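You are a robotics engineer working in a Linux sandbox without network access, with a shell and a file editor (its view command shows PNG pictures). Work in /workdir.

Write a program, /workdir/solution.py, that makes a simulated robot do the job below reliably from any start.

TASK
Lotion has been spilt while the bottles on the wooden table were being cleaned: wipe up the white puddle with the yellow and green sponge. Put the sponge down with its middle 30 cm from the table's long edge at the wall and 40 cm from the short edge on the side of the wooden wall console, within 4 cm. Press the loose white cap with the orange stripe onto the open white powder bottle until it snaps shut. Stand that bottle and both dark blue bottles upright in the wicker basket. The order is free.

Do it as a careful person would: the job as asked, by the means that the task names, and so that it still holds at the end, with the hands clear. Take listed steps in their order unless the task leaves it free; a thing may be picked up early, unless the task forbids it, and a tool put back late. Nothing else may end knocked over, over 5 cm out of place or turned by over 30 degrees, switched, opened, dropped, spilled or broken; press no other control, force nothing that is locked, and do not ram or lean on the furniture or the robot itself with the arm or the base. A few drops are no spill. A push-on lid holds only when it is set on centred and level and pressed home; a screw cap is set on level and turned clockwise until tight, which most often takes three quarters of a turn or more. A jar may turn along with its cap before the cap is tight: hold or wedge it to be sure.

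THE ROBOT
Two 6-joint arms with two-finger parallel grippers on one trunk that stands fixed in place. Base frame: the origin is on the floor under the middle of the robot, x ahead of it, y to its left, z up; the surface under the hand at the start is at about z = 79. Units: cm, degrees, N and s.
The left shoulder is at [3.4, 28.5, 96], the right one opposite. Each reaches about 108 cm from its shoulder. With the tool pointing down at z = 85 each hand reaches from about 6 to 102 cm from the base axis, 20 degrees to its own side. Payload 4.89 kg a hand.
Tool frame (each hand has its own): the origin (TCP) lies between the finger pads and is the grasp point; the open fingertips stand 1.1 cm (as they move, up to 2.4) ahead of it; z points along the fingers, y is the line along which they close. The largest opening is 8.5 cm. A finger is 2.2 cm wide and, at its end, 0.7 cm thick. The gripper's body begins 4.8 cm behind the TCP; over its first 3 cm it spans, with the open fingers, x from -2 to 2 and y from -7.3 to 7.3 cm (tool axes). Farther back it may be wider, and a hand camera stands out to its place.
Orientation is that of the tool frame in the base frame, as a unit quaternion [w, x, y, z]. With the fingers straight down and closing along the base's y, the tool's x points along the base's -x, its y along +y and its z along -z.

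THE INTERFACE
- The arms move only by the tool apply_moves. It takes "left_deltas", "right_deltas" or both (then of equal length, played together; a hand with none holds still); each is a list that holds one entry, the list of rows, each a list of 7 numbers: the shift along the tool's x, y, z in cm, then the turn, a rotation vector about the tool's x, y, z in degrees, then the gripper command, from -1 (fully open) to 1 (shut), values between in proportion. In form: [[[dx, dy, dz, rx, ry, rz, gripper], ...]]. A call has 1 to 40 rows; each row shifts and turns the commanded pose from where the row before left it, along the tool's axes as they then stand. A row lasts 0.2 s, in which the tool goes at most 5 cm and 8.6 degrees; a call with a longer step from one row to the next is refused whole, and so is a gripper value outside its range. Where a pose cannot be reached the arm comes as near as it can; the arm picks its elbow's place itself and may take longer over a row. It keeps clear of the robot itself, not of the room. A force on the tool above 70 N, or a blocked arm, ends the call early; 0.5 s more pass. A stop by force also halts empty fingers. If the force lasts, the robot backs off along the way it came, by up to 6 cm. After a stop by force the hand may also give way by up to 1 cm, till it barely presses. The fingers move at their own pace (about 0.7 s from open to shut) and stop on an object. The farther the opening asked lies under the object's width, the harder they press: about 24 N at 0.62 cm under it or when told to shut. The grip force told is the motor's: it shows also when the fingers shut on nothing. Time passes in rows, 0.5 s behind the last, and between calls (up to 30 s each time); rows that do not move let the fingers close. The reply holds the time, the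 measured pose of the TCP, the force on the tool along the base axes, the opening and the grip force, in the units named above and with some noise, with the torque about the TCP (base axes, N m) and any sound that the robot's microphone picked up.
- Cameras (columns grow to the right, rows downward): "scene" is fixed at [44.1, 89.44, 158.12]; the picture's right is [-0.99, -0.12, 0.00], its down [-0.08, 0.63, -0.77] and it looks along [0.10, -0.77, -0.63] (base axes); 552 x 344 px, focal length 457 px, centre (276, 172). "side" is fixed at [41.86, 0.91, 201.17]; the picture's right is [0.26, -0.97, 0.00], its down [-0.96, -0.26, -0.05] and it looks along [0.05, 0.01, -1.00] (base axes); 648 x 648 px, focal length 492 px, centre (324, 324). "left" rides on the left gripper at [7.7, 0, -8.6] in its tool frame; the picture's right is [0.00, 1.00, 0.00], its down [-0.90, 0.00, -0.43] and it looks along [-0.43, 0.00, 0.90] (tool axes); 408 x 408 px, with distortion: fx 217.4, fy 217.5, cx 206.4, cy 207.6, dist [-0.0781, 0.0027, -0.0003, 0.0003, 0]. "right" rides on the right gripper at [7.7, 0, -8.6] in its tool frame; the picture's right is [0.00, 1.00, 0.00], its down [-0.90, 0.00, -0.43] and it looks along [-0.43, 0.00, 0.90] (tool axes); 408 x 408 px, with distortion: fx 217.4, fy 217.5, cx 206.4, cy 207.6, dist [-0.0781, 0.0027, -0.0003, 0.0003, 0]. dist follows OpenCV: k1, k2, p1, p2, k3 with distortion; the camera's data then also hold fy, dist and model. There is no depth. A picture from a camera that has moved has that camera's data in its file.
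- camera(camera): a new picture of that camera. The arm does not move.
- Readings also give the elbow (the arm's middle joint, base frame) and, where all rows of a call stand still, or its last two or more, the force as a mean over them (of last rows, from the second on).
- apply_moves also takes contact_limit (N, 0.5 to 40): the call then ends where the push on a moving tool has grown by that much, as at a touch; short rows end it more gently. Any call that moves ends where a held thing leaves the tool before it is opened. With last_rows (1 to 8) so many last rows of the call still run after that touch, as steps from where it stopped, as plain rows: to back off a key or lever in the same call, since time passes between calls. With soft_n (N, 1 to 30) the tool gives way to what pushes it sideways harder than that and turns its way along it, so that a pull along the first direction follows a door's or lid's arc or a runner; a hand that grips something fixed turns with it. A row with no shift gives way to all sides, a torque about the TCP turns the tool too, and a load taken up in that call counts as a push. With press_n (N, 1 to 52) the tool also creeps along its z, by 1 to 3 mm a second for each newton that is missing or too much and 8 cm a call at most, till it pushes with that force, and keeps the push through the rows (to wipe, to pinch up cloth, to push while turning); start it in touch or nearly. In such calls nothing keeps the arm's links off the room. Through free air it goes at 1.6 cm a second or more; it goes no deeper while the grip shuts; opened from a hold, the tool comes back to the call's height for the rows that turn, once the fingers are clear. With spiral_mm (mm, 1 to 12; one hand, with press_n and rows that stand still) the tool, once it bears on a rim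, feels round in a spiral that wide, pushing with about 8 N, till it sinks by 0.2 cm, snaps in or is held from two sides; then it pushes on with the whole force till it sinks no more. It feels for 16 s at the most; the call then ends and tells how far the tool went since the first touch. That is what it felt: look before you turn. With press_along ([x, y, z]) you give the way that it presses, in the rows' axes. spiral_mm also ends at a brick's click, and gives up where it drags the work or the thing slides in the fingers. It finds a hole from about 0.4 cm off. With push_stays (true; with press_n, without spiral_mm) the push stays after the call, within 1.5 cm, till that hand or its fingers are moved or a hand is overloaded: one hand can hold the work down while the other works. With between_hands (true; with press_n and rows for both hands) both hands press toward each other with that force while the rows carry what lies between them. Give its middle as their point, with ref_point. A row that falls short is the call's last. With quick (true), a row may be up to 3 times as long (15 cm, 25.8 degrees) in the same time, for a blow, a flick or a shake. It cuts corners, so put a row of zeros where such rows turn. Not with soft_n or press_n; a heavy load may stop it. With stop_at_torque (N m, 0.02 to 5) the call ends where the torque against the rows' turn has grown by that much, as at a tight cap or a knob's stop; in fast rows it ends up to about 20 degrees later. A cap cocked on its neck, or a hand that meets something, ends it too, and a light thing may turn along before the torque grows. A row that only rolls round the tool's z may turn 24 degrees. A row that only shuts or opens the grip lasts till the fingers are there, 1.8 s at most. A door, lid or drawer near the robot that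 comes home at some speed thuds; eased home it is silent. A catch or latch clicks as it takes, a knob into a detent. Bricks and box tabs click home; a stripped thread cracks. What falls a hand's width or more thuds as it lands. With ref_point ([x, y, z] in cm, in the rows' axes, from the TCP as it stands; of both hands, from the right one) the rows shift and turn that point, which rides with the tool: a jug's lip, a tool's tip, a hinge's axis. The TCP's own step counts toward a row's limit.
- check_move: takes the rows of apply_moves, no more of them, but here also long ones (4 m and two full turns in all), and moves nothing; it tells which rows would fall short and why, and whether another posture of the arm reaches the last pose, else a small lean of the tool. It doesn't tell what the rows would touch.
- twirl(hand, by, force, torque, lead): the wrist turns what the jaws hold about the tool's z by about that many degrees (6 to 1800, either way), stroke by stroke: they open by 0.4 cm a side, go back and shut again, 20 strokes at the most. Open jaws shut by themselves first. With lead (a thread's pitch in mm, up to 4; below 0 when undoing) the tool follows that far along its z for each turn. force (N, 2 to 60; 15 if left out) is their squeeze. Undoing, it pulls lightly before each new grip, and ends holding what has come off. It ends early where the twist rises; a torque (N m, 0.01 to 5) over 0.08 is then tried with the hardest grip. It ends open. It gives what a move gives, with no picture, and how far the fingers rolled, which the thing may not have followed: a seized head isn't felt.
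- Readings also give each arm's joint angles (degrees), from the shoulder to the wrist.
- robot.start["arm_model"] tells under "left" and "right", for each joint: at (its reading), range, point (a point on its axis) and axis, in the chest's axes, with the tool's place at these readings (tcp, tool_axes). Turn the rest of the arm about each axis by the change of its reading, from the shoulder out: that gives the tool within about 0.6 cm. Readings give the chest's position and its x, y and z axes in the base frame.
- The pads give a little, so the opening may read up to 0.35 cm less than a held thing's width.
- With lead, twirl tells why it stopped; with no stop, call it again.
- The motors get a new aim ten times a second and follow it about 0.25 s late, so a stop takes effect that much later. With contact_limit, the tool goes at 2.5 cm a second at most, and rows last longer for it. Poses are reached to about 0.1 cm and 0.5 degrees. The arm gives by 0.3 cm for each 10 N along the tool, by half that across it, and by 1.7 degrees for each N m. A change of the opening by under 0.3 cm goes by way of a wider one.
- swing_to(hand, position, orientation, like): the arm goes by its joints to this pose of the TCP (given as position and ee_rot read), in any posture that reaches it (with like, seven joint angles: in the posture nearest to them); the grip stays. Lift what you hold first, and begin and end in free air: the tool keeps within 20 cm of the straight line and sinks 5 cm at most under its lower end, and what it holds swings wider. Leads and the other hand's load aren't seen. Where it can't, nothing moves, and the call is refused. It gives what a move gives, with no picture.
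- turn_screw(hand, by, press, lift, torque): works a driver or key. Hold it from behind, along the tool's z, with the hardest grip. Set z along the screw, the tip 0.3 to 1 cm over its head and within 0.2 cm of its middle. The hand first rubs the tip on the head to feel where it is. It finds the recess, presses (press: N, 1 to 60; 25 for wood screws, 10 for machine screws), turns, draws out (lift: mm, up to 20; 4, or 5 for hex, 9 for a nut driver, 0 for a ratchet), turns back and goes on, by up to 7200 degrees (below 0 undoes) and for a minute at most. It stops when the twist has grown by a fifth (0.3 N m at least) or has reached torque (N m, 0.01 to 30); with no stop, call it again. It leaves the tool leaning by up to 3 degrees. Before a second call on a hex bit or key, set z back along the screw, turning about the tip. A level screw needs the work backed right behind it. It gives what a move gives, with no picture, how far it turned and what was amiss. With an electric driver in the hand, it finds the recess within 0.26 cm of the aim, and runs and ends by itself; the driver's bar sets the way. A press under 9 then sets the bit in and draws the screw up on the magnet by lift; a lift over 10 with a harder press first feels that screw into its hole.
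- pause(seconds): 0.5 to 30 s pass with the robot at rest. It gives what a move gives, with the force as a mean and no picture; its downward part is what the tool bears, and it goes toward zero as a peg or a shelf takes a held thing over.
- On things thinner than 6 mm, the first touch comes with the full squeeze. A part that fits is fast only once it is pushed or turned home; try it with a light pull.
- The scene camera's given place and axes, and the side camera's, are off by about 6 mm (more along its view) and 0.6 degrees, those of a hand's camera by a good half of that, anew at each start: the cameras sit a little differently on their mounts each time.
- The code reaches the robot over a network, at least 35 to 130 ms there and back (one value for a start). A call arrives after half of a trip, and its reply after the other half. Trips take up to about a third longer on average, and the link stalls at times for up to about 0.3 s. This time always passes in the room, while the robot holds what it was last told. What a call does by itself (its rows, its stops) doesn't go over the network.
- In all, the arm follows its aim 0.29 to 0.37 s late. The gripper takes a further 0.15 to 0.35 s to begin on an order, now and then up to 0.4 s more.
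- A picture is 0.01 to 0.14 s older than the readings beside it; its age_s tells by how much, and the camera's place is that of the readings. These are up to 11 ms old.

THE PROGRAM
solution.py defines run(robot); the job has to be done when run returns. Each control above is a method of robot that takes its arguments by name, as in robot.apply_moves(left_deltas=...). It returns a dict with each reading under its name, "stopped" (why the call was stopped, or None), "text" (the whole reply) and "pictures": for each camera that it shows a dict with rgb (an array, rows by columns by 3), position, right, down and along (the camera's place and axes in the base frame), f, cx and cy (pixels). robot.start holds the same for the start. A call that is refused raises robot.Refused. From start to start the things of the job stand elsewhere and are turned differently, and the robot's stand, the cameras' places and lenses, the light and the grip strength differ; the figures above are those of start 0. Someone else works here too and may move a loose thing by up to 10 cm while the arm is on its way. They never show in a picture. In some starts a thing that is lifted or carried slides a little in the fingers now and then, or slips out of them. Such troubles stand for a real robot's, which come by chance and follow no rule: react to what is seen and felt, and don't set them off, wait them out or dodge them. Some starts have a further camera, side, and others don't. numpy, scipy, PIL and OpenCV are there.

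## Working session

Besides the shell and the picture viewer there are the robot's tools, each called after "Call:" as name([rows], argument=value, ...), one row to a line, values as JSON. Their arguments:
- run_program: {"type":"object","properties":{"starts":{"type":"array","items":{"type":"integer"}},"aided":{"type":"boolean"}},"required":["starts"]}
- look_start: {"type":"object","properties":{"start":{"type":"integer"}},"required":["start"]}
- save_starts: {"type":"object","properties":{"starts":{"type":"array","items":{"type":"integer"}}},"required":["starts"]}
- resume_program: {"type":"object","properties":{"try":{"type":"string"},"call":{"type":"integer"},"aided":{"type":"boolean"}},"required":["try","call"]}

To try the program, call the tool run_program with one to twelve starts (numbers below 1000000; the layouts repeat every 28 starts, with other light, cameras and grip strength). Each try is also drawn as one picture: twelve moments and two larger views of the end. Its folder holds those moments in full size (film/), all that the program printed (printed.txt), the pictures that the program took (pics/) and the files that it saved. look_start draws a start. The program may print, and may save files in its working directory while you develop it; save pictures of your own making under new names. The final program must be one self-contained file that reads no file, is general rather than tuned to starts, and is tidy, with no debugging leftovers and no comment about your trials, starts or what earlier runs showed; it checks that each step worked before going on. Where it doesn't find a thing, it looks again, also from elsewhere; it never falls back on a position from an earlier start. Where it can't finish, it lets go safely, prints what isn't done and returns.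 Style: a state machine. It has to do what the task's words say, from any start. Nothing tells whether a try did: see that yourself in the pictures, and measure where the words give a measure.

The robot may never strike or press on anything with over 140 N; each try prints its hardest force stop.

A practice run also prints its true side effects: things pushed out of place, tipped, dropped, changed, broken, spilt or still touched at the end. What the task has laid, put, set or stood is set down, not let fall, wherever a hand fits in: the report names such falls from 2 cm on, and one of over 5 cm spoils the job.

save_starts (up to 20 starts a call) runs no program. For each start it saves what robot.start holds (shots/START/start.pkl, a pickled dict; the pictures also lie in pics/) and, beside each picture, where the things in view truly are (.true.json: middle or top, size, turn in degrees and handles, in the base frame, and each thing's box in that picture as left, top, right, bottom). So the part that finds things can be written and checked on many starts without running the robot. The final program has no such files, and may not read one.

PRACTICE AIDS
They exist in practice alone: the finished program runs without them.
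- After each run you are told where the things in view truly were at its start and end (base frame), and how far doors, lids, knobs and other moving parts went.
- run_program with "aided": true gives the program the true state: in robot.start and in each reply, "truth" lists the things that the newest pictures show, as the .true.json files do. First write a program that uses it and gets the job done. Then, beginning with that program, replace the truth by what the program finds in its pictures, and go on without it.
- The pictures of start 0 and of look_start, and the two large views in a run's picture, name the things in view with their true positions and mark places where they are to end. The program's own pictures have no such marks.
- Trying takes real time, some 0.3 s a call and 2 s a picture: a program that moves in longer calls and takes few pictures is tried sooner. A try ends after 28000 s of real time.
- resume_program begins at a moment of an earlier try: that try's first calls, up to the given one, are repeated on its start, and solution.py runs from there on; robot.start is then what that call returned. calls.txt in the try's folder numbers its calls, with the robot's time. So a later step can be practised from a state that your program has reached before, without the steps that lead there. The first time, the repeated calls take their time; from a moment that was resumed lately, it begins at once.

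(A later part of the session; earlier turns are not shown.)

Call:
run_program(starts=[100,104,105,106], aided=true)

```text
start 100: the program ran to its end; ended at 365 s after 194 calls; force stops 0; side effects: none; picture: runs/011_start100/film.png
truly, at the start (base frame, cm): sponge middle [52.7, -27.0, 80.6]; wooden table top [70.0, 10.0, 79.0], turned -90.0 degrees; powder bottle middle [86.0, 20.8, 86.3], turned -145.0 degrees; wicker basket middle [45.6, 22.5, 84.5], turned 32.0 degrees; lotion bottle middle [101.1, 11.6, 88.4], turned 27.0 degrees; lotion bottle middle [83.7, -9.6, 88.4], turned 54.0 degrees; bottle cap middle [83.7, -9.6, 97.5], turned 54.0 degrees; wet wipe middle [55.1, -44.5, 82.6], its own corners [[49.1, -41.8, 81.6], [61.2, -43.2, 81.6], [61.6, -39.7, 82.7], [50.4, -40.7, 83.1]], 47% lying open; bottle cap middle [77.0, 7.0, 81.0], turned -90.0 degrees; wet wipes pack middle [54.7, -45.8, 81.2], turned -7.0 degrees; wet wipe middle [54.6, -46.8, 81.5], its own corners [[48.5, -45.0, 81.6], [60.9, -46.5, 81.6], [61.4, -41.6, 81.4], [49.1, -40.0, 81.4]], 67% lying open
truly, at the end (base frame, cm): sponge middle [79.1, -24.5, 80.6]; wooden table top [70.0, 10.0, 79.0], turned -90.0 degrees; powder bottle middle [45.8, 22.2, 87.1], turned 122.0 degrees; wicker basket middle [45.6, 22.5, 84.5], turned 32.0 degrees; lotion bottle middle [53.8, 27.8, 89.2], turned -50.0 degrees; lotion bottle middle [37.5, 17.5, 89.2], turned 121.0 degrees; wipes lid middle [53.9, -52.1, 84.5], turned to 163.2 degrees (shut 0.0, open 172.0)
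truly, parts that move: wipes lid turns from 0 (shut) to 172 (open) degrees: 163.2 at the start, 163.2 to 163.2 on the way, 163.2 at the end; flip lid turns from 0 (shut) to 150 (open) degrees: -0 at the start, -0 to -0 on the way, -0 at the end
The job is done.
calls 194 t 364.7 cpu 14

start 104: the program ran to its end; ended at 329 s after 174 calls; force stops 0; side effects: none; picture: runs/011_start104/film.png
truly, at the start (base frame, cm): sponge middle [48.5, -18.8, 80.6]; wooden table top [70.0, 5.0, 79.0], turned -90.0 degrees; powder bottle middle [95.5, -12.9, 86.3], turned 22.0 degrees; wicker basket middle [41.5, 25.8, 84.5], turned -87.0 degrees; lotion bottle middle [92.8, 9.1, 88.4], turned 91.0 degrees; lotion bottle middle [90.7, -28.0, 88.4], turned -147.0 degrees; flip lid middle [86.3, 20.2, 96.9], turned to -0.0 degrees (shut 0.0, open 150.0); lotion bottle middle [86.3, 20.2, 87.7], turned -90.0 degrees; bottle cap middle [77.0, 2.0, 81.0], turned -90.0 degrees; bottle cap middle [92.8, 9.1, 97.5], turned 91.0 degrees; wet wipe middle [55.1, -49.5, 82.6], its own corners [[49.1, -46.8, 81.6], [61.2, -48.3, 81.6], [61.6, -44.7, 82.7], [50.4, -45.7, 83.1]], 47% lying open; bottle cap middle [90.7, -28.0, 97.5], turned -147.0 degrees
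truly, at the end (base frame, cm): sponge middle [79.6, -29.9, 80.6]; wooden table top [70.0, 5.0, 79.0], turned -90.0 degrees; powder bottle middle [41.7, 26.0, 87.1], turned 7.0 degrees; wicker basket middle [41.5, 25.8, 84.5], turned -87.0 degrees; lotion bottle middle [41.1, 35.6, 89.2], turned 179.0 degrees; lotion bottle middle [41.6, 16.2, 89.2], turned -177.0 degrees; bottle cap middle [41.1, 35.6, 98.3], turned 179.0 degrees; wipes lid middle [53.9, -57.1, 84.5], turned to 163.2 degrees (shut 0.0, open 172.0)
truly, parts that move: flip lid turns from 0 (shut) to 150 (open) degrees: -0 at the start, -0 to -0 on the way, -0 at the end; wipes lid turns from 0 (shut) to 172 (open) degrees: 163.2 at the start, 163.2 to 163.2 on the way, 163.2 at the end
The job is done.
calls 174 t 328.3 cpu 12

start 105: the program ran to its end; ended at 374 s after 195 calls; force stops 0; side effects: none; picture: runs/011_start105/film.png
truly, at the start (base frame, cm): sponge middle [37.8, -10.3, 80.6]; wooden table top [65.0, 10.0, 79.0], turned -90.0 degrees; powder bottle middle [76.1, 17.9, 86.3], turned 159.0 degrees; wicker basket middle [47.8, 27.4, 84.5], turned -154.0 degrees; lotion bottle middle [81.9, 4.6, 88.4], turned -143.0 degrees; lotion bottle middle [85.5, -7.9, 88.4], turned 161.0 degrees; wet wipe middle [50.1, -44.5, 82.6], its own corners [[44.1, -41.8, 81.6], [56.2, -43.3, 81.6], [56.6, -39.7, 82.7], [45.4, -40.7, 83.1]], 47% lying open; bottle cap middle [81.9, 4.6, 97.5], turned -143.0 degrees; bottle cap middle [85.5, -7.9, 97.5], turned 161.0 degrees; wet wipes pack middle [49.7, -45.8, 81.2], turned -7.0 degrees; wipes lid middle [48.9, -52.1, 84.5], turned to 163.2 degrees (shut 0.0, open 172.0); bottle cap middle [72.0, 7.0, 81.0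], turned -90.0 degrees; flip lid middle [88.5, 35.2, 96.9], turned to -0.0 degrees (shut 0.0, open 150.0)
truly, at the end (base frame, cm): sponge middle [74.5, -24.8, 80.6]; wooden table top [65.0, 10.0, 79.0], turned -90.0 degrees; powder bottle middle [47.9, 27.3, 87.1], turned 130.0 degrees; wicker basket middle [47.8, 27.4, 84.5], turned -154.0 degrees; lotion bottle middle [56.2, 31.5, 89.2], turned 114.0 degrees; lotion bottle middle [38.8, 22.9, 89.2], turned -61.0 degrees; wipes lid middle [48.9, -52.1, 84.5], turned to 163.2 degrees (shut 0.0, open 172.0)
truly, parts that move: wipes lid turns from 0 (shut) to 172 (open) degrees: 163.2 at the start, 163.2 to 163.2 on the way, 163.2 at the end; flip lid turns from 0 (shut) to 150 (open) degrees: -0 at the start, -0 to -0 on the way, -0 at the end
The job is done.
calls 195 t 373.8 cpu 15

start 106: the program ran to its end; ended at 352 s after 190 calls; force stops 0; side effects: none; picture: runs/011_start106/film.png
truly, at the start (base frame, cm): sponge middle [42.1, -22.4, 80.6]; wooden table top [65.0, 15.0, 79.0], turned -90.0 degrees; powder bottle middle [83.0, 30.0, 86.3], turned -161.0 degrees; wicker basket middle [41.7, 32.0, 84.5], turned 157.0 degrees; lotion bottle middle [81.9, 16.8, 88.4], turned 98.0 degrees; lotion bottle middle [90.9, -39.6, 88.4], turned 151.0 degrees; bottle cap middle [81.9, 16.8, 97.5], turned 98.0 degrees; flip lid middle [88.5, 20.8, 96.9], turned to -0.0 degrees (shut 0.0, open 150.0); nail brush middle [75.0, 47.0, 80.7], turned -20.0 degrees; wet wipe middle [50.1, -39.5, 82.6], its own corners [[44.1, -36.8, 81.6], [56.2, -38.3, 81.6], [56.6, -34.7, 82.7], [45.4, -35.7, 83.1]], 47% lying open; wet wipe middle [49.6, -41.8, 81.5], its own corners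 [[43.5, -40.0, 81.6], [55.8, -41.5, 81.6], [56.4, -36.6, 81.4], [44.1, -35.0, 81.4]], 67% lying open; wet wipes pack middle [49.7, -40.8, 81.2], turned -7.0 degrees; wipes lid middle [48.9, -47.1, 84.5], turned to 163.2 degrees (shut 0.0, open 172.0); lotion bottle middle [88.5, 20.8, 87.7], turned -90.0 degrees
truly, at the end (base frame, cm): sponge middle [74.8, -19.7, 80.6]; wooden table top [65.0, 15.0, 79.0], turned -90.0 degrees; powder bottle middle [41.8, 32.0, 87.1], turned -113.0 degrees; wicker basket middle [41.7, 32.0, 84.5], turned 157.0 degrees; lotion bottle middle [33.2, 35.8, 89.2], turned 63.0 degrees; lotion bottle middle [50.4, 27.8, 89.2], turned -114.0 degrees; bottle cap middle [33.2, 35.8, 98.3], turned 63.0 degrees
truly, parts that move: flip lid turns from 0 (shut) to 150 (open) degrees: -0 at the start, -0 to -0 on the way, -0 at the end; wipes lid turns from 0 (shut) to 172 (open) degrees: 163.2 at the start, 163.2 to 163.2 on the way, 163.2 at the end
The job is done.
calls 190 t 352.1 cpu 14
```

```bash
cd /workdir; grep -A16 -m1 "== cap" runs/011_start105/log.txt | grep -v " pic " | cut -c1-150; for s in 100 104 106; do grep -A16 -m1 "== cap" runs/011_start$s/log.txt | grep "err\|limit\|press"| cut -c1-110; done; grep -h "traces\|!!" runs/011*/log.txt; ls runs/011_start105 runs/011_start105/film
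```

```text
== cap cap
54 92.2 l 5 [71.98, 6.7, 85.21] F [0.4, -0.3, -0.2] gap 4.06 34.6   
55 95.8 l 14 [51.54, 22.74, 102.5] F [0.0, -0.5, -0.4] gap 4.06 35.3   
    load Rating(share=np.float64(0.8620689655172413), count=53)
    cap [51.5, 22.9, 101.4] yaw 129 lean 0.6 err [0.1, 0.01, 0.02] yaw 0 truetilt 0
    powder bottle [47.9, 27.3, 87.2] yaw 130 lean 0.0 err [0.09, -0.01, 0.05] yaw 0 truetilt 0
59 98.1 l 6 [47.94, 27.13, 98.83] F [0.4, -0.4, -0.1] gap 4.06 34.1   
60 99.0 l 1 [47.96, 27.1, 98.17] F [-0.8, 0.0, 0.3] gap 4.06 34.9   
61 100.0 l 2 [47.96, 27.11, 98.39] F [0.1, -0.8, -0.5] gap 4.06 34.4   
62 101.1 l 2 [47.96, 27.11, 98.38] F [-0.6, 0.4, 0.3] gap 4.06 34.5   
63 104.2 l 14 [47.98, 27.1, 96.01] F [-0.1, -0.9, 0.9] gap 4.06 35.1 {'contact_limit': 5} stopped in row 12 (left hand): the force on the tool changed
64 107.2 l 12 [47.99, 27.15, 95.91] F [-2.21, 0.04, 15.98] gap 4.06 35.0 {'press_n': 18, 'press_along': [0.25040126805706253, -0.0017460785735358142, 
65 108.9 l 1 [47.98, 27.16, 95.92] F [-0.16, -0.05, 0.11] gap 6.74 0.0   
66 111.2 l 8 [46.84, 28.52, 102.04] F [-0.9, -0.1, -0.7] gap 6.74 0.1   
    cap [48.8, 17.1, 100.1] yaw 122 lean 1.5 err [-0.04, -0.1, 0.18] yaw 0 truetilt 0
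    powder bottle [45.7, 22.2, 87.2] yaw -58 lean 0.0 err [-0.08, -0.14, 0.05] yaw 0 truetilt 0
67 116.2 l 14 [45.96, 21.99, 96.17] F [-0.2, 0.6, 0.9] gap 4.07 40.6 {'contact_limit': 5} stopped in row 12 (l
68 119.4 l 12 [45.98, 21.96, 96.03] F [-2.63, 1.56, 16.05] gap 4.07 40.8 {'press_n': 18, 'press_along': [-0.01
    cap [47.9, 26.7, 99.9] yaw -174 lean 0.7 err [0.11, 0.05, 0.04] yaw 0 truetilt 0
    powder bottle [41.8, 26.0, 87.1] yaw 7 lean 0.0 err [0.18, 0.0, 0.05] yaw -0 truetilt 0
66 123.2 l 14 [41.86, 26.01, 96.02] F [-1.1, 0.2, 2.0] gap 4.06 23.8 {'contact_limit': 5} stopped in row 13 (l
67 126.3 l 12 [41.92, 25.99, 95.88] F [-3.1, 0.69, 16.09] gap 4.06 23.4 {'press_n': 18, 'press_along': [-0.007
    cap [43.3, 35.5, 99.7] yaw 67 lean 1.6 err [-0.11, -0.02, 0.13] yaw -0 truetilt 0
    powder bottle [41.7, 31.9, 87.2] yaw 67 lean 0.0 err [-0.05, 0.01, 0.05] yaw -0 truetilt 0
67 117.1 r 14 [41.86, 32.09, 96.17] F [-0.3, 0.7, 2.4] gap 4.09 29.4 {'contact_limit': 5} stopped in row 12 (r
68 120.2 r 12 [41.89, 32.1, 96.0] F [-1.1, -2.2, 15.59] gap 4.09 28.8 {'press_n': 18, 'press_along': [-0.02675
    traces 265 [55.8, -21.5, 79.0]
    traces 14 [58.8, -33.5, 79.0]
    traces 18 [58.6, -33.4, 79.0]
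    traces 0 0
    traces 387 [53.6, -24.5, 79.0]
    traces 0 0
    traces 178 [52.1, -5.3, 79.0]
    traces 0 0
runs/011_start105:
calls.txt
film
film.png
log.txt
pics
pics.pkl
printed.txt
solution.py

runs/011_start105/film:
00_0s.png
01_30s.png
02_61s.png
03_79s.png
04_96s.png
05_116s.png
06_154s.png
07_188s.png
08_210s.png
09_272s.png
10_350s.png
11_374s.png
```

View /workdir/runs/011_start105/film.png

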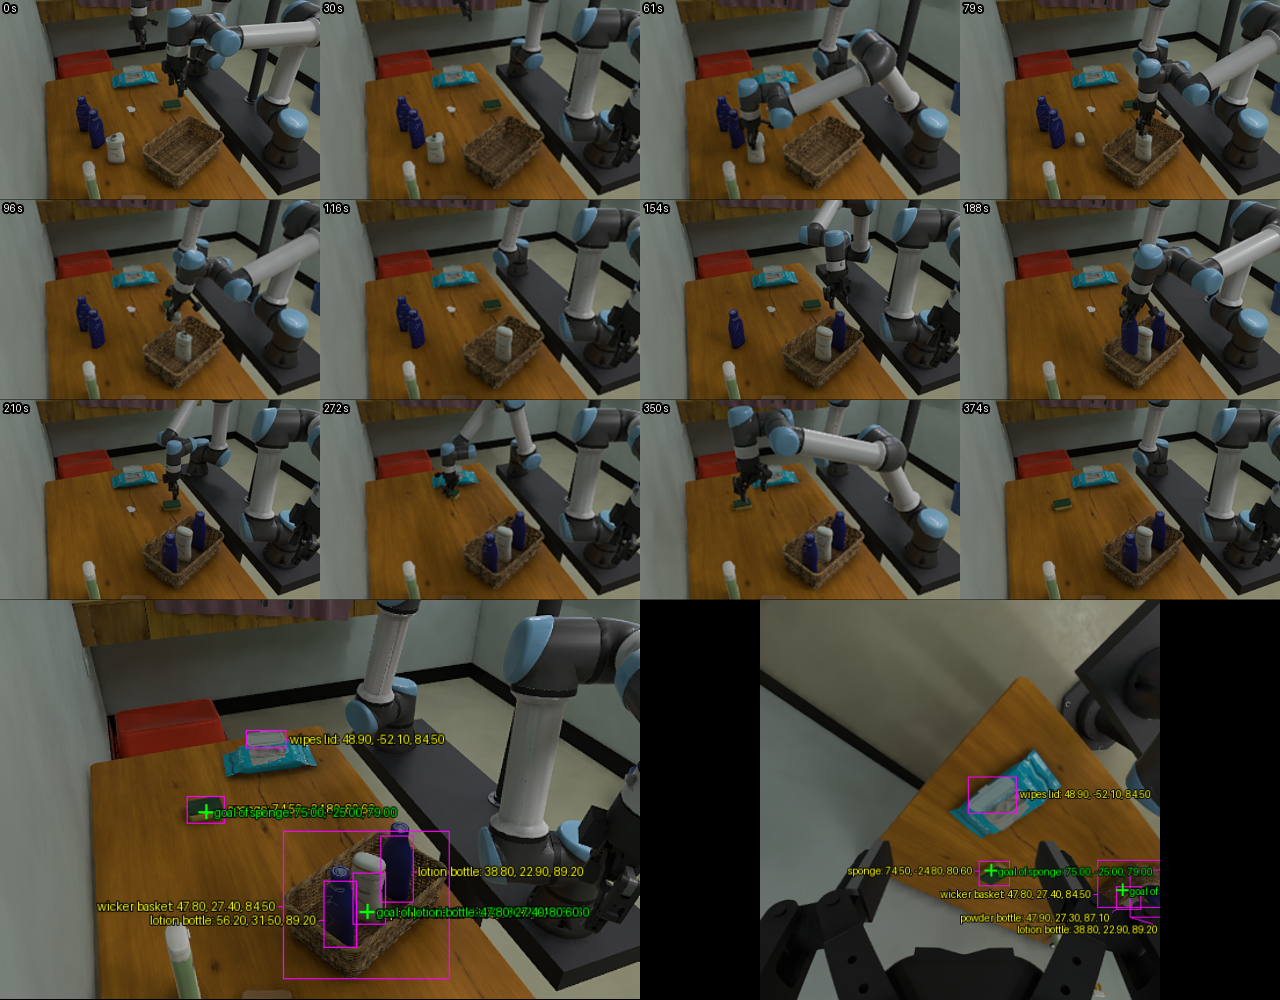

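Call:
run_program(starts=[107,108,109,110,111,112,113,114,115,116,117,118], aided=true)

```text
start 107: the program ran to its end; ended at 480 s after 262 calls; force stops 0; side effects: basket was pushed out of place; picture: runs/012_start107/film.png
truly, at the start (base frame, cm): sponge middle [36.2, -4.4, 80.6]; wooden table top [60.0, 10.0, 79.0], turned -90.0 degrees; powder bottle middle [71.9, 22.1, 86.3], turned 18.0 degrees; wicker basket middle [28.6, 48.3, 84.5], turned 90.0 degrees; lotion bottle middle [79.1, 11.0, 88.4], turned 70.0 degrees; lotion bottle middle [76.5, -2.2, 88.4], turned 65.0 degrees; bottle cap middle [76.5, -2.2, 97.5], turned 65.0 degrees; flip lid middle [83.5, 31.2, 96.9], turned to -0.0 degrees (shut 0.0, open 150.0); bottle cap middle [79.1, 11.0, 97.5], turned 70.0 degrees; nail brush middle [70.0, 42.0, 80.7], turned -20.0 degrees; lotion bottle middle [83.5, 31.2, 87.7], turned -90.0 degrees; bottle cap middle [67.0, 7.0, 81.0], turned -90.0 degrees; wet wipe middle [45.1, -44.5, 82.6], its own corners [[39.1, -41.8, 81.6], [51.2, -43.2, 81.6], [51.6, -39.7, 82.7], [40.4, -40.7, 83.1]], 47% lying open
truly, at the end (base frame, cm): sponge middle [69.7, -24.6, 80.6]; wooden table top [60.0, 10.0, 79.0], turned -90.0 degrees; powder bottle middle [33.6, 56.5, 87.1], turned -4.0 degrees; wicker basket middle [33.3, 56.6, 84.5], turned 88.0 degrees; lotion bottle middle [33.1, 46.9, 89.2], turned 180.0 degrees; lotion bottle middle [33.7, 65.9, 89.2], turned 176.0 degrees; bottle cap middle [33.7, 65.9, 98.3], turned 176.0 degrees; bottle cap middle [33.1, 46.9, 98.3], turned 180.0 degrees; wipes lid middle [43.9, -52.1, 84.5], turned to 163.2 degrees (shut 0.0, open 172.0)
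truly, parts that move: flip lid turns from 0 (shut) to 150 (open) degrees: -0 at the start, -0 to -0 on the way, -0 at the end; wipes lid turns from 0 (shut) to 172 (open) degrees: 163.2 at the start, 163.2 to 163.2 on the way, 163.2 at the end; spray bottle trigger turns from 0 (shut) to 20 (open) degrees: -0 at the start, -0 to -0 on the way, -0 at the end
Trouble: the cap left the fingers
Not done: capping the powder bottle.
calls 262 t 479.8 cpu 20

start 108: the program ran to its end; ended at 558 s after 295 calls; force stops 0; side effects: white bottle tipped; white bottle was dropped, not set down; powder bottle was let fall 9 cm into its place; picture: runs/012_start108/film.png
truly, at the start (base frame, cm): sponge middle [43.8, -26.8, 80.6]; wooden table top [60.0, 10.0, 79.0], turned -90.0 degrees; powder bottle middle [78.7, -3.9, 86.3], turned 26.0 degrees; wicker basket middle [35.7, 9.7, 84.5], turned -57.0 degrees; lotion bottle middle [86.3, -28.7, 88.4], turned -31.0 degrees; lotion bottle middle [83.4, -17.3, 88.4], turned 155.0 degrees; wet wipe middle [45.1, -44.5, 82.6], its own corners [[39.1, -41.8, 81.6], [51.2, -43.2, 81.6], [51.6, -39.7, 82.7], [40.4, -40.7, 83.1]], 47% lying open; wet wipe middle [44.6, -46.8, 81.5], its own corners [[38.5, -45.0, 81.6], [50.9, -46.5, 81.6], [51.4, -41.6, 81.4], [39.1, -40.0, 81.4]], 67% lying open; wet wipes pack middle [44.7, -45.8, 81.2], turned -7.0 degrees; bottle cap middle [83.4, -17.3, 97.5], turned 155.0 degrees; wipes lid middle [43.9, -52.1, 84.5], turned to 163.2 degrees (shut 0.0, open 172.0); bottle cap middle [67.0, 7.0, 81.0], turned -90.0 degrees; bottle cap middle [86.3, -28.7, 97.5], turned -31.0 degrees; flip lid middle [83.5, 17.5, 96.9], turned to -0.0 degrees (shut 0.0, open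 150.0)
truly, at the end (base frame, cm): sponge middle [69.8, -24.7, 80.6]; wooden table top [60.0, 10.0, 79.0], turned -90.0 degrees; powder bottle middle [29.7, 17.5, 86.0], turned 36.0 degrees; wicker basket middle [35.7, 9.7, 84.5], turned -57.0 degrees; lotion bottle middle [41.0, 1.9, 89.2], turned 34.0 degrees; lotion bottle middle [37.8, 10.9, 89.2], turned -147.0 degrees; wipes lid middle [43.9, -52.1, 84.5], turned to 163.2 degrees (shut 0.0, open 172.0)
truly, parts that move: wipes lid turns from 0 (shut) to 172 (open) degrees: 163.2 at the start, 163.2 to 163.2 on the way, 163.2 at the end; flip lid turns from 0 (shut) to 150 (open) degrees: -0 at the start, -0 to -0 on the way, -0 at the end; spray bottle trigger turns from 0 (shut) to 20 (open) degrees: -0 at the start, -0 to -0 on the way, -0 at the end
Trouble: the powder bottle is not where it was
Trouble: the fingers met something on their way to the powder bottle
Not done: standing the powder bottle in the basket; capping the powder bottle.
calls 295 t 557.7 cpu 33

start 109: the program ran to its end; ended at 346 s after 188 calls; force stops 0; side effects: none; picture: runs/012_start109/film.png
truly, at the start (base frame, cm): sponge middle [32.4, -23.2, 80.6]; wooden table top [65.0, 15.0, 79.0], turned -90.0 degrees; powder bottle middle [100.6, 28.9, 86.3], turned -123.0 degrees; wicker basket middle [44.7, 28.6, 84.5], turned -141.0 degrees; lotion bottle middle [88.4, -0.4, 88.4], turned -126.0 degrees; lotion bottle middle [89.1, -19.2, 88.4], turned -149.0 degrees; flip lid middle [81.9, 30.2, 96.9], turned to -0.0 degrees (shut 0.0, open 150.0); lotion bottle middle [81.9, 30.2, 87.7], turned -90.0 degrees; bottle cap middle [72.0, 12.0, 81.0], turned -90.0 degrees
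truly, at the end (base frame, cm): sponge middle [74.2, -19.7, 80.6]; wooden table top [65.0, 15.0, 79.0], turned -90.0 degrees; powder bottle middle [52.4, 34.6, 87.1], turned 143.0 degrees; wicker basket middle [44.7, 28.6, 84.5], turned -141.0 degrees; lotion bottle middle [44.7, 28.5, 89.2], turned -64.0 degrees; lotion bottle middle [37.3, 22.6, 89.2], turned -64.0 degrees
truly, parts that move: flip lid turns from 0 (shut) to 150 (open) degrees: -0 at the start, -0 to -0 on the way, -0 at the end; wipes lid turns from 0 (shut) to 172 (open) degrees: 163.2 at the start, 163.2 to 163.2 on the way, 163.2 at the end
The job is done.
calls 188 t 346.0 cpu 14

start 110: the program ran to its end; ended at 347 s after 185 calls; force stops 0; side effects: none; picture: runs/012_start110/film.png
truly, at the start (base frame, cm): sponge middle [36.1, -4.8, 80.6]; wooden table top [70.0, 15.0, 79.0], turned -90.0 degrees; powder bottle middle [92.0, 20.7, 86.3], turned 121.0 degrees; wicker basket middle [49.5, 32.7, 84.5], turned 14.0 degrees; lotion bottle middle [81.1, 21.5, 88.4], turned 2.0 degrees; lotion bottle middle [101.4, 11.8, 88.4], turned -92.0 degrees; bottle cap middle [81.1, 21.5, 97.5], turned 2.0 degrees
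truly, at the end (base frame, cm): sponge middle [79.0, -19.6, 80.6]; wooden table top [70.0, 15.0, 79.0], turned -90.0 degrees; powder bottle middle [58.6, 34.9, 87.1], turned -72.0 degrees; wicker basket middle [49.5, 32.7, 84.5], turned 14.0 degrees; lotion bottle middle [40.1, 30.3, 89.2], turned -61.0 degrees; lotion bottle middle [49.7, 32.6, 89.2], turned -60.0 degrees
truly, parts that move: flip lid turns from 0 (shut) to 150 (open) degrees: -0 at the start, -0 to -0 on the way, -0 at the end; wipes lid turns from 0 (shut) to 172 (open) degrees: 163.2 at the start, 163.2 to 163.2 on the way, 163.2 at the end
The job is done.
calls 185 t 346.8 cpu 14

start 111: the program ran to its end; ended at 121 s after 92 calls; force stops 0; side effects: white bottle tipped; white bottle/cap is still touched; white bottle was dropped, not set down; sponge was laid on the spill, not wiped over it; powder bottle was let fall 6 cm into its place; picture: runs/012_start111/film.png
truly, at the start (base frame, cm): sponge middle [29.6, -12.4, 80.6]; wooden table top [65.0, 5.0, 79.0], turned -90.0 degrees; powder bottle middle [85.5, -11.7, 86.3], turned -28.0 degrees; wicker basket middle [37.9, 16.2, 84.5], turned -176.0 degrees; lotion bottle middle [101.9, 9.6, 88.4], turned 170.0 degrees; lotion bottle middle [87.3, -37.1, 88.4], turned -135.0 degrees; bottle cap middle [87.3, -37.1, 97.5], turned -135.0 degrees; wet wipe middle [50.1, -49.5, 82.6], its own corners [[44.1, -46.8, 81.6], [56.2, -48.3, 81.6], [56.6, -44.7, 82.7], [45.4, -45.7, 83.1]], 47% lying open; wet wipe middle [49.8, -49.8, 81.5], its own corners [[43.5, -50.0, 81.6], [55.8, -51.7, 81.7], [55.2, -56.5, 81.5], [42.9, -55.1, 81.5]], 66% lying open; wet wipe middle [49.6, -51.8, 81.5], its own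 corners [[43.5, -50.0, 81.6], [55.8, -51.5, 81.6], [56.4, -46.6, 81.4], [44.1, -45.0, 81.4]], 67% lying open; wipes lid middle [48.9, -57.1, 84.5], turned to 163.2 degrees (shut 0.0, open 172.0); wet wipes pack middle [49.7, -50.8, 81.2], turned -7.0 degrees
truly, at the end (base frame, cm): sponge middle [29.6, -12.4, 80.6]; wooden table top [65.0, 5.0, 79.0], turned -90.0 degrees; powder bottle middle [47.6, 16.9, 86.0], turned 92.0 degrees; wicker basket middle [37.9, 16.2, 84.5], turned -176.0 degrees; lotion bottle middle [101.9, 9.6, 88.4], turned 170.0 degrees; lotion bottle middle [87.3, -37.1, 88.4], turned -135.0 degrees; bottle cap middle [38.5, -70.0, 120.5], turned -140.0 degrees; wipes lid middle [48.9, -57.1, 84.5], turned to 163.2 degrees (shut 0.0, open 172.0)
truly, parts that move: wipes lid turns from 0 (shut) to 172 (open) degrees: 163.2 at the start, 163.2 to 163.2 on the way, 163.2 at the end; flip lid turns from 0 (shut) to 150 (open) degrees: -0 at the start, -0 to -0 on the way, -0 at the end
Trouble: the powder bottle is not where it was
Trouble: the powder bottle is not where it was
Trouble: the powder bottle is not where it was
Trouble: the powder bottle is not where it was
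Trouble: the powder bottle is not where it was
Trouble: the powder bottle is not where it was
Trouble: the powder bottle is not where it was
Trouble: the powder bottle is not where it was
Trouble: the powder bottle is not where it was
Trouble: the powder bottle is not where it was
Trouble: the powder bottle is not where it was
Not done: standing the blue bottle in the basket; standing the other blue bottle in the basket; capping the powder bottle; wiping up the puddle; putting the sponge in its place.
calls 92 t 120.6 cpu 10

start 112: the program ran to its end; ended at 333 s after 183 calls; force stops 0; side effects: none; picture: runs/012_start112/film.png
truly, at the start (base frame, cm): sponge middle [32.3, -21.9, 80.6]; wooden table top [65.0, 10.0, 79.0], turned -90.0 degrees; powder bottle middle [94.0, 15.3, 86.3], turned 23.0 degrees; wicker basket middle [47.6, 21.7, 84.5], turned 133.0 degrees; lotion bottle middle [96.3, 3.8, 88.4], turned 50.0 degrees; lotion bottle middle [85.4, -13.5, 88.4], turned -64.0 degrees; bottle cap middle [85.4, -13.5, 97.5], turned -64.0 degrees; flip lid middle [79.2, 25.2, 96.9], turned to -0.0 degrees (shut 0.0, open 150.0); wet wipe middle [50.1, -44.5, 82.6], its own corners [[44.1, -41.8, 81.6], [56.2, -43.3, 81.6], [56.6, -39.7, 82.7], [45.4, -40.7, 83.1]], 47% lying open; wet wipe middle [49.8, -44.8, 81.5], its own corners [[43.5, -45.0, 81.6], [55.8, -46.7, 81.7], [55.2, -51.5, 81.5], [42.9, -50.1, 81.5]], 66% lying open; wet wipe middle [49.6, -46.8, 81.5], its own corners [[43.5, -45.0, 81.6], [55.8, -46.5, 81.6], [56.4, -41.6, 81.4], [44.1, -40.0, 81.4]], 67% lying open; wet wipes pack middle [49.7, -45.8, 81.2], turned -7.0 degrees; wipes lid middle [48.9, -52.1, 84.5], turned to 163.2 degrees (shut 0.0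, open 172.0); lotion bottle middle [79.2, 25.2, 87.7], turned -90.0 degrees; bottle cap middle [72.0, 7.0, 81.0], turned -90.0 degrees
truly, at the end (base frame, cm): sponge middle [74.8, -25.0, 80.6]; wooden table top [65.0, 10.0, 79.0], turned -90.0 degrees; powder bottle middle [47.9, 21.9, 87.1], turned 28.0 degrees; wicker basket middle [47.6, 21.7, 84.5], turned 133.0 degrees; lotion bottle middle [53.8, 14.4, 89.2], turned 46.0 degrees; lotion bottle middle [41.1, 28.7, 89.2], turned 41.0 degrees; wipes lid middle [48.9, -52.1, 84.5], turned to 163.2 degrees (shut 0.0, open 172.0)
truly, parts that move: flip lid turns from 0 (shut) to 150 (open) degrees: -0 at the start, -0 to -0 on the way, -0 at the end; wipes lid turns from 0 (shut) to 172 (open) degrees: 163.2 at the start, 163.2 to 163.2 on the way, 163.2 at the end
The job is done.
calls 183 t 332.9 cpu 11

start 113: the program ran to its end; ended at 323 s after 182 calls; force stops 0; side effects: none; picture: runs/012_start113/film.png
truly, at the start (base frame, cm): sponge middle [39.8, -26.3, 80.6]; wooden table top [70.0, 10.0, 79.0], turned -90.0 degrees; powder bottle middle [94.6, 33.6, 86.3], turned 20.0 degrees; wicker basket middle [46.2, 12.0, 84.5], turned -8.0 degrees; lotion bottle middle [99.0, -3.5, 88.4], turned 123.0 degrees; lotion bottle middle [92.3, -29.0, 88.4], turned -123.0 degrees; wet wipe middle [55.1, -44.5, 82.6], its own corners [[49.1, -41.8, 81.6], [61.2, -43.3, 81.6], [61.6, -39.7, 82.7], [50.4, -40.7, 83.1]], 47% lying open; wet wipe middle [54.6, -46.8, 81.5], its own corners [[48.5, -45.0, 81.6], [60.8, -46.5, 81.6], [61.4, -41.6, 81.4], [49.1, -40.0, 81.4]], 67% lying open; wipes lid middle [53.9, -52.1, 84.5], turned to 163.2 degrees (shut 0.0, open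 172.0); wet wipes pack middle [54.7, -45.8, 81.2], turned -7.0 degrees; bottle cap middle [92.3, -29.0, 97.5], turned -123.0 degrees; flip lid middle [93.5, 21.9, 96.9], turned to -0.0 degrees (shut 0.0, open 150.0); bottle cap middle [77.0, 7.0, 81.0], turned -90.0 degrees
truly, at the end (base frame, cm): sponge middle [79.5, -24.8, 80.6]; wooden table top [70.0, 10.0, 79.0], turned -90.0 degrees; powder bottle middle [46.1, 12.0, 87.1], turned 77.0 degrees; wicker basket middle [46.2, 12.0, 84.5], turned -8.0 degrees; lotion bottle middle [55.6, 10.6, 89.2], turned 100.0 degrees; lotion bottle middle [36.6, 13.2, 89.2], turned -94.0 degrees; wipes lid middle [53.9, -52.1, 84.5], turned to 163.2 degrees (shut 0.0, open 172.0)
truly, parts that move: wipes lid turns from 0 (shut) to 172 (open) degrees: 163.2 at the start, 163.2 to 163.2 on the way, 163.2 at the end; flip lid turns from 0 (shut) to 150 (open) degrees: -0 at the start, -0 to -0 on the way, -0 at the end; spray bottle trigger turns from 0 (shut) to 20 (open) degrees: -0 at the start, -0 to -0 on the way, -0 at the end
The job is done.
calls 182 t 322.7 cpu 13

start 114: the program ran to its end; ended at 732 s after 495 calls; force stops 0; side effects: sponge was laid on the spill, not wiped over it; picture: runs/012_start114/film.png
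truly, at the start (base frame, cm): sponge middle [30.6, -13.7, 80.6]; wooden table top [60.0, 10.0, 79.0], turned -90.0 degrees; powder bottle middle [74.7, -3.3, 86.3], turned 113.0 degrees; wicker basket middle [40.0, 12.3, 84.5], turned -25.0 degrees; lotion bottle middle [81.2, 9.1, 88.4], turned -66.0 degrees; lotion bottle middle [87.7, -26.7, 88.4], turned 131.0 degrees; bottle cap middle [81.2, 9.1, 97.5], turned -66.0 degrees; wet wipe middle [45.1, -44.5, 82.6], its own corners [[39.1, -41.8, 81.6], [51.2, -43.3, 81.6], [51.6, -39.7, 82.7], [40.4, -40.7, 83.1]], 47% lying open; bottle cap middle [67.0, 7.0, 81.0], turned -90.0 degrees; wet wipe middle [44.6, -46.8, 81.5], its own corners [[38.5, -45.0, 81.6], [50.8, -46.5, 81.6], [51.4, -41.6, 81.4], [39.1, -40.0, 81.4]], 67% lying open; wet wipes pack middle [44.7, -45.8, 81.2], turned -7.0 degrees; flip lid middle [88.5, 25.2, 96.9], turned to -0.0 degrees (shut 0.0, open 150.0); wipes lid middle [43.9, -52.1, 84.5], turned to 163.2 degrees (shut 0.0, open 172.0); bottle cap middle [87.7, -26.7, 97.5], turned 131.0 degrees
truly, at the end (base frame, cm): sponge middle [69.8, -24.7, 80.6]; wooden table top [60.0, 10.0, 79.0], turned -90.0 degrees; powder bottle middle [39.9, 12.7, 87.1], turned -110.0 degrees; wicker basket middle [40.0, 12.3, 84.5], turned -25.0 degrees; lotion bottle middle [48.7, 8.4, 89.2], turned -117.0 degrees; lotion bottle middle [31.3, 16.6, 89.2], turned -115.0 degrees; wipes lid middle [43.9, -52.1, 84.5], turned to 163.2 degrees (shut 0.0, open 172.0)
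truly, parts that move: flip lid turns from 0 (shut) to 150 (open) degrees: -0 at the start, -0 to -0 on the way, -0 at the end; wipes lid turns from 0 (shut) to 172 (open) degrees: 163.2 at the start, 163.2 to 163.2 on the way, 163.2 at the end; spray bottle trigger turns from 0 (shut) to 20 (open) degrees: -0 at the start, -0 to -0 on the way, -0 at the end
Not done: wiping up the puddle.
calls 495 t 730.8 cpu 35

start 115: the program ran to its end; ended at 344 s after 186 calls; force stops 0; side effects: none; picture: runs/012_start115/film.png
truly, at the start (base frame, cm): sponge middle [36.7, 7.1, 80.6]; wooden table top [60.0, 15.0, 79.0], turned -90.0 degrees; powder bottle middle [92.8, 21.3, 86.3], turned 26.0 degrees; wicker basket middle [34.9, 33.8, 84.5], turned 101.0 degrees; lotion bottle middle [96.1, 34.4, 88.4], turned -76.0 degrees; lotion bottle middle [95.0, -14.7, 88.4], turned -161.0 degrees; flip lid middle [83.5, 38.8, 96.9], turned to -0.0 degrees (shut 0.0, open 150.0); bottle cap middle [67.0, 12.0, 81.0], turned -90.0 degrees
truly, at the end (base frame, cm): sponge middle [69.4, -19.7, 80.6]; wooden table top [60.0, 15.0, 79.0], turned -90.0 degrees; powder bottle middle [35.9, 34.5, 87.1], turned 140.0 degrees; wicker basket middle [35.9, 34.5, 84.5], turned 97.0 degrees; lotion bottle middle [34.5, 43.6, 89.2], turned 7.0 degrees; lotion bottle middle [37.0, 24.9, 89.2], turned -160.0 degrees; bottle cap middle [34.5, 43.6, 98.3], turned 7.0 degrees; wipes lid middle [43.9, -47.1, 84.5], turned to 163.2 degrees (shut 0.0, open 172.0); bottle cap middle [35.9, 34.5, 94.8], turned -40.0 degrees
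truly, parts that move: flip lid turns from 0 (shut) to 150 (open) degrees: -0 at the start, -0 to -0 on the way, -0 at the end; wipes lid turns from 0 (shut) to 172 (open) degrees: 163.2 at the start, 163.2 to 163.2 on the way, 163.2 at the end
The job is done.
calls 186 t 343.4 cpu 11

start 116: the program ran to its end; ended at 632 s after 355 calls; force stops 0; side effects: none; picture: runs/012_start116/film.png
truly, at the start (base frame, cm): sponge middle [41.5, -25.8, 80.6]; wooden table top [65.0, 10.0, 79.0], turned -90.0 degrees; powder bottle middle [99.9, -11.1, 86.3], turned 179.0 degrees; wicker basket middle [46.6, 10.5, 84.5], turned -168.0 degrees; lotion bottle middle [102.1, 6.4, 88.4], turned -90.0 degrees; lotion bottle middle [87.3, -22.2, 88.4], turned 47.0 degrees; wet wipe middle [50.1, -44.5, 82.6], its own corners [[44.1, -41.8, 81.6], [56.2, -43.2, 81.6], [56.6, -39.7, 82.7], [45.4, -40.7, 83.1]], 47% lying open; wet wipe middle [49.6, -46.8, 81.5], its own corners [[43.5, -45.0, 81.6], [55.9, -46.5, 81.6], [56.4, -41.6, 81.4], [44.1, -40.0, 81.4]], 67% lying open; wipes lid middle [48.9, -52.1, 84.5], turned to 163.2 degrees (shut 0.0, open 172.0); wet wipes pack middle [49.7, -45.8, 81.2], turned -7.0 degrees; bottle cap middle [87.3, -22.2, 97.5], turned 47.0 degrees
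truly, at the end (base frame, cm): sponge middle [74.3, -24.6, 80.6]; wooden table top [65.0, 10.0, 79.0], turned -90.0 degrees; powder bottle middle [46.7, 10.5, 87.1], turned -103.0 degrees; wicker basket middle [46.6, 10.5, 84.5], turned -167.0 degrees; lotion bottle middle [56.2, 12.7, 89.2], turned -92.0 degrees; lotion bottle middle [37.2, 8.3, 89.2], turned 103.0 degrees; wipes lid middle [48.9, -52.1, 84.5], turned to 163.2 degrees (shut 0.0, open 172.0)
truly, parts that move: wipes lid turns from 0 (shut) to 172 (open) degrees: 163.2 at the start, 163.2 to 163.2 on the way, 163.2 at the end; flip lid turns from 0 (shut) to 150 (open) degrees: -0 at the start, -0 to -0 on the way, -0 at the end; spray bottle trigger turns from 0 (shut) to 20 (open) degrees: -0 at the start, -0 to -0 on the way, -0 at the end
Not done: capping the powder bottle.
calls 355 t 631.2 cpu 31

start 117: the program ran to its end; ended at 474 s after 246 calls; force stops 0; side effects: none; picture: runs/012_start117/film.png
truly, at the start (base frame, cm): sponge middle [40.3, -17.6, 80.6]; wooden table top [65.0, 15.0, 79.0], turned -90.0 degrees; powder bottle middle [96.4, 6.5, 86.3], turned 100.0 degrees; wicker basket middle [45.8, 17.3, 84.5], turned -117.0 degrees; lotion bottle middle [75.2, 1.2, 88.4], turned 6.0 degrees; lotion bottle middle [94.5, -33.6, 88.4], turned 159.0 degrees; bottle cap middle [75.2, 1.2, 97.5], turned 6.0 degrees; wet wipe middle [50.1, -39.5, 82.6], its own corners [[44.1, -36.8, 81.6], [56.2, -38.3, 81.6], [56.6, -34.7, 82.7], [45.4, -35.7, 83.1]], 47% lying open; bottle cap middle [72.0, 12.0, 81.0], turned -90.0 degrees; wet wipe middle [49.6, -41.8, 81.5], its own corners [[43.5, -40.0, 81.6], [55.8, -41.5, 81.6], [56.4, -36.6, 81.4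], [44.1, -35.0, 81.4]], 67% lying open; wet wipes pack middle [49.7, -40.8, 81.2], turned -7.0 degrees; wipes lid middle [48.9, -47.1, 84.5], turned to 163.2 degrees (shut 0.0, open 172.0); flip lid middle [88.5, 18.6, 96.9], turned to -0.0 degrees (shut 0.0, open 150.0)
truly, at the end (base frame, cm): sponge middle [74.9, -19.7, 80.6]; wooden table top [65.0, 15.0, 79.0], turned -90.0 degrees; powder bottle middle [96.4, 6.5, 86.3], turned 100.0 degrees; wicker basket middle [45.8, 17.3, 84.5], turned -117.0 degrees; lotion bottle middle [41.2, 8.7, 89.2], turned -12.0 degrees; lotion bottle middle [45.7, 17.2, 89.2], turned 167.0 degrees
truly, parts that move: wipes lid turns from 0 (shut) to 172 (open) degrees: 163.2 at the start, 163.2 to 163.2 on the way, 163.2 at the end; flip lid turns from 0 (shut) to 150 (open) degrees: -0 at the start, -0 to -0 on the way, -0 at the end; spray bottle trigger turns from 0 (shut) to 20 (open) degrees: -0 at the start, -0 to -0 on the way, -0 at the end
Not done: standing the powder bottle in the basket; capping the powder bottle.
calls 246 t 473.5 cpu 26

start 118: the program ran to its end; ended at 325 s after 178 calls; force stops 0; side effects: none; picture: runs/012_start118/film.png
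truly, at the start (base frame, cm): sponge middle [39.4, -13.9, 80.6]; wooden table top [65.0, 10.0, 79.0], turned -90.0 degrees; powder bottle middle [93.0, -7.2, 86.3], turned -9.0 degrees; wicker basket middle [47.4, 31.2, 84.5], turned 12.0 degrees; lotion bottle middle [79.6, -8.7, 88.4], turned -126.0 degrees; lotion bottle middle [87.3, 1.4, 88.4], turned 123.0 degrees; bottle cap middle [79.6, -8.7, 97.5], turned -125.0 degrees
truly, at the end (base frame, cm): sponge middle [74.7, -24.8, 80.6]; wooden table top [65.0, 10.0, 79.0], turned -90.0 degrees; powder bottle middle [47.3, 31.1, 87.1], turned -64.0 degrees; wicker basket middle [47.4, 31.2, 84.5], turned 12.0 degrees; lotion bottle middle [37.9, 29.0, 89.2], turned -79.0 degrees; lotion bottle middle [56.4, 33.2, 89.2], turned 98.0 degrees; wipes lid middle [48.9, -52.1, 84.5], turned to 163.2 degrees (shut 0.0, open 172.0)
truly, parts that move: wipes lid turns from 0 (shut) to 172 (open) degrees: 163.2 at the start, 163.2 to 163.2 on the way, 163.2 at the end; flip lid turns from 0 (shut) to 150 (open) degrees: -0 at the start, -0 to -0 on the way, -0 at the end
The job is done.
calls 178 t 324.5 cpu 14
```

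```bash
cd /workdir; for s in 108 111; do grep -B1 -A20 -m1 "== put powder" runs/012_start$s/log.txt | cut -c1-135; echo; done; grep -A14 -m1 "== take cap" runs/012_start107/log.txt | grep -v " pic" | cut -c1-170; grep -h "basket \[\|cap \[\|MISSING" runs/012_start107/log.txt runs/012_start116/log.txt | head -12
```

```text
32 62.5 r 1 [78.6, -3.86, 90.21] F [-0.06, -0.17, 0.05] gap 3.94 33.0   
== put powder bottle
33 64.3 r 5 [78.58, -3.84, 93.23] F [-0.1, 0.1, -1.6] gap 3.94 33.7   
34 70.2 r 25 [35.7, 9.75, 103.67] F [0.0, -0.8, -1.9] gap 3.87 33.2   
35 pic scene 16
36 pic side 17
37 pic right 18
    load Rating(share=np.float64(0.9342105263157895), count=71)
    powder bottle [35.7, 9.8, 99.4] yaw -152 lean 0.1 err [-0.05, -0.04, -0.4] yaw -2 truetilt 0
38 71.6 r 2 [35.72, 9.68, 104.09] F [-1.0, 0.4, -1.4] gap 3.87 33.3   
39 78.0 r 30 [35.71, 9.75, 90.99] F [0.1, 0.9, -0.7] gap 3.87 32.6 {'contact_limit': 3.5} stopped in row 29 (right hand): the force on 
40 79.4 r 1 [35.72, 9.75, 90.95] F [-0.07, -0.08, -1.8] gap 6.51 0.1   
41 81.5 r 7 [35.68, 9.73, 97.95] F [0.0, 0.5, -2.0] gap 6.51 0.0   
42 pic scene 19
43 pic side 20
44 pic right 21
    powder bottle [34.5, 10.6, 87.2] yaw -150 lean 0.0 err [-0.28, -0.19, -7.45] yaw -6 truetilt 1
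   plan cap cap right 0.1 [91.0, -0.0, 0.0] 4.1
== take cap
45 83.4 r 1 [35.68, 9.73, 97.96] F [-0.17, -0.05, -0.63] gap 8.52 0.1   
46 88.2 r 20 [66.93, 7.0, 89.19] F [-0.3, 0.0, -0.4] gap 8.52 0.0   
47 pic scene 22

32 59.4 r 1 [85.53, -11.76, 90.21] F [-0.15, 0.14, 0.15] gap 3.89 35.6   
== put powder bottle
33 61.1 r 5 [85.57, -11.67, 93.28] F [0.4, 0.2, -1.5] gap 3.89 36.0   
34 68.5 r 33 [37.92, 16.21, 103.78] F [0.2, -0.4, -1.7] gap 3.89 35.9   
35 pic scene 16
36 pic side 17
37 pic right 18
    load Rating(share=np.float64(0.855072463768116), count=64)
    powder bottle [37.9, 16.1, 100.0] yaw 92 lean 1.2 err [0.02, -0.18, 0.05] yaw 1 truetilt 0
38 69.7 r 1 [37.98, 16.2, 103.64] F [-0.7, 0.0, -1.1] gap 3.89 35.7   
39 75.9 r 30 [37.93, 16.13, 91.08] F [-0.4, -0.1, -2.0] gap 3.89 36.0 {'contact_limit': 3.5} stopped in row 28 (right hand): the force 
40 77.2 r 1 [37.97, 16.12, 91.01] F [0.09, 0.05, -1.78] gap 6.52 0.1   
41 79.3 r 7 [38.07, 15.94, 97.99] F [-0.4, -0.5, -2.0] gap 6.52 0.0   
42 pic scene 19
43 pic side 20
44 pic right 21
    powder bottle [39.3, 16.0, 87.1] yaw 94 lean 0.0 err [-0.06, -0.22, -7.45] yaw 2 truetilt 1
   plan cap cap right 0.1 [90.0, -0.0, 0.0] 4.1
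== take cap
45 81.0 r 1 [38.11, 15.94, 98.08] F [0.05, -0.14, -0.88] gap 8.5 0.1   
46 86.0 r 21 [72.03, 2.16, 89.24] F [0.1, -0.1, 1.4] gap 8.5 0.1   
47 pic scene 22

== take cap
45 82.1 l 1 [33.31, 56.46, 98.17] F [0.03, -0.06, -0.04] gap 8.5 0.0   
46 87.1 l 21 [66.96, 6.9, 89.18] F [0.7, 0.0, -0.4] gap 8.5 0.1   
    cap [67.0, 6.9, 81.0] yaw 90 lean 0.0 err [0.0, -0.14, 0.05] yaw -0 truetilt 0
50 88.6 l 2 [66.99, 6.8, 87.75] F [-0.1, -0.4, 0.6] gap 8.5 0.0   
51 92.0 l 13 [66.91, 6.8, 82.16] F [0.2, -0.2, -0.2] gap 8.5 0.1 {'contact_limit': 6}  
53 94.7 l 1 [66.92, 6.8, 82.19] F [-0.18, 0.13, 1.1] gap 4.09 31.8   
== cap cap
54 96.5 l 5 [66.95, 6.81, 85.12] F [0.1, -0.4, 0.2] gap 4.09 31.5   
55 100.0 l 23 [57.74, 41.02, 93.81] F [0.8, -0.5, 0.5] gap 0.0 25.9  stopped in row 15 (left hand): the held thing left the tool; the commanded pose is now the measured o
!! cap the cap left the fingers
    basket [33.3, 56.5, 84.5] yaw 88 lean 0.0 err [-0.02, -0.1, 0.0] yaw 0 truetilt 0
    cap [66.9, 6.9, 81.0] yaw 90 lean 0.0 
    cap [67.0, 6.9, 81.0] yaw 90 lean 0.0 err [0.0, -0.14, 0.05] yaw -0 truetilt 0
    basket [33.3, 56.5, 84.5] yaw 88 lean 0.0 err [-0.02, -0.1, 0.0] yaw 0 truetilt 0
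    cap [68.5, 37.8, 81.0] yaw 177 lean 180.0 
    basket [33.3, 56.5, 84.5] yaw 88 lean 0.0 err [-0.02, -0.1, 0.0] yaw 0 truetilt 0
    cap [68.5, 37.8, 81.0] yaw 177 lean 180.0 
    basket [33.3, 56.5, 84.5] yaw 88 lean 0.0 err [-0.02, -0.1, 0.0] yaw 0 truetilt 0
    cap [68.5, 37.8, 81.0] yaw 177 lean 180.0 
    basket [33.3, 56.5, 84.5] yaw 88 lean 0.0 err [-0.02, -0.1, 0.0] yaw 0 truetilt 0
    cap [68.5, 37.8, 81.0] yaw 177 lean 180.0 
    basket [33.3, 56.5, 84.5] yaw 88 lean 0.0 err [-0.02, -0.1, 0.0] yaw 0 truetilt 0
```

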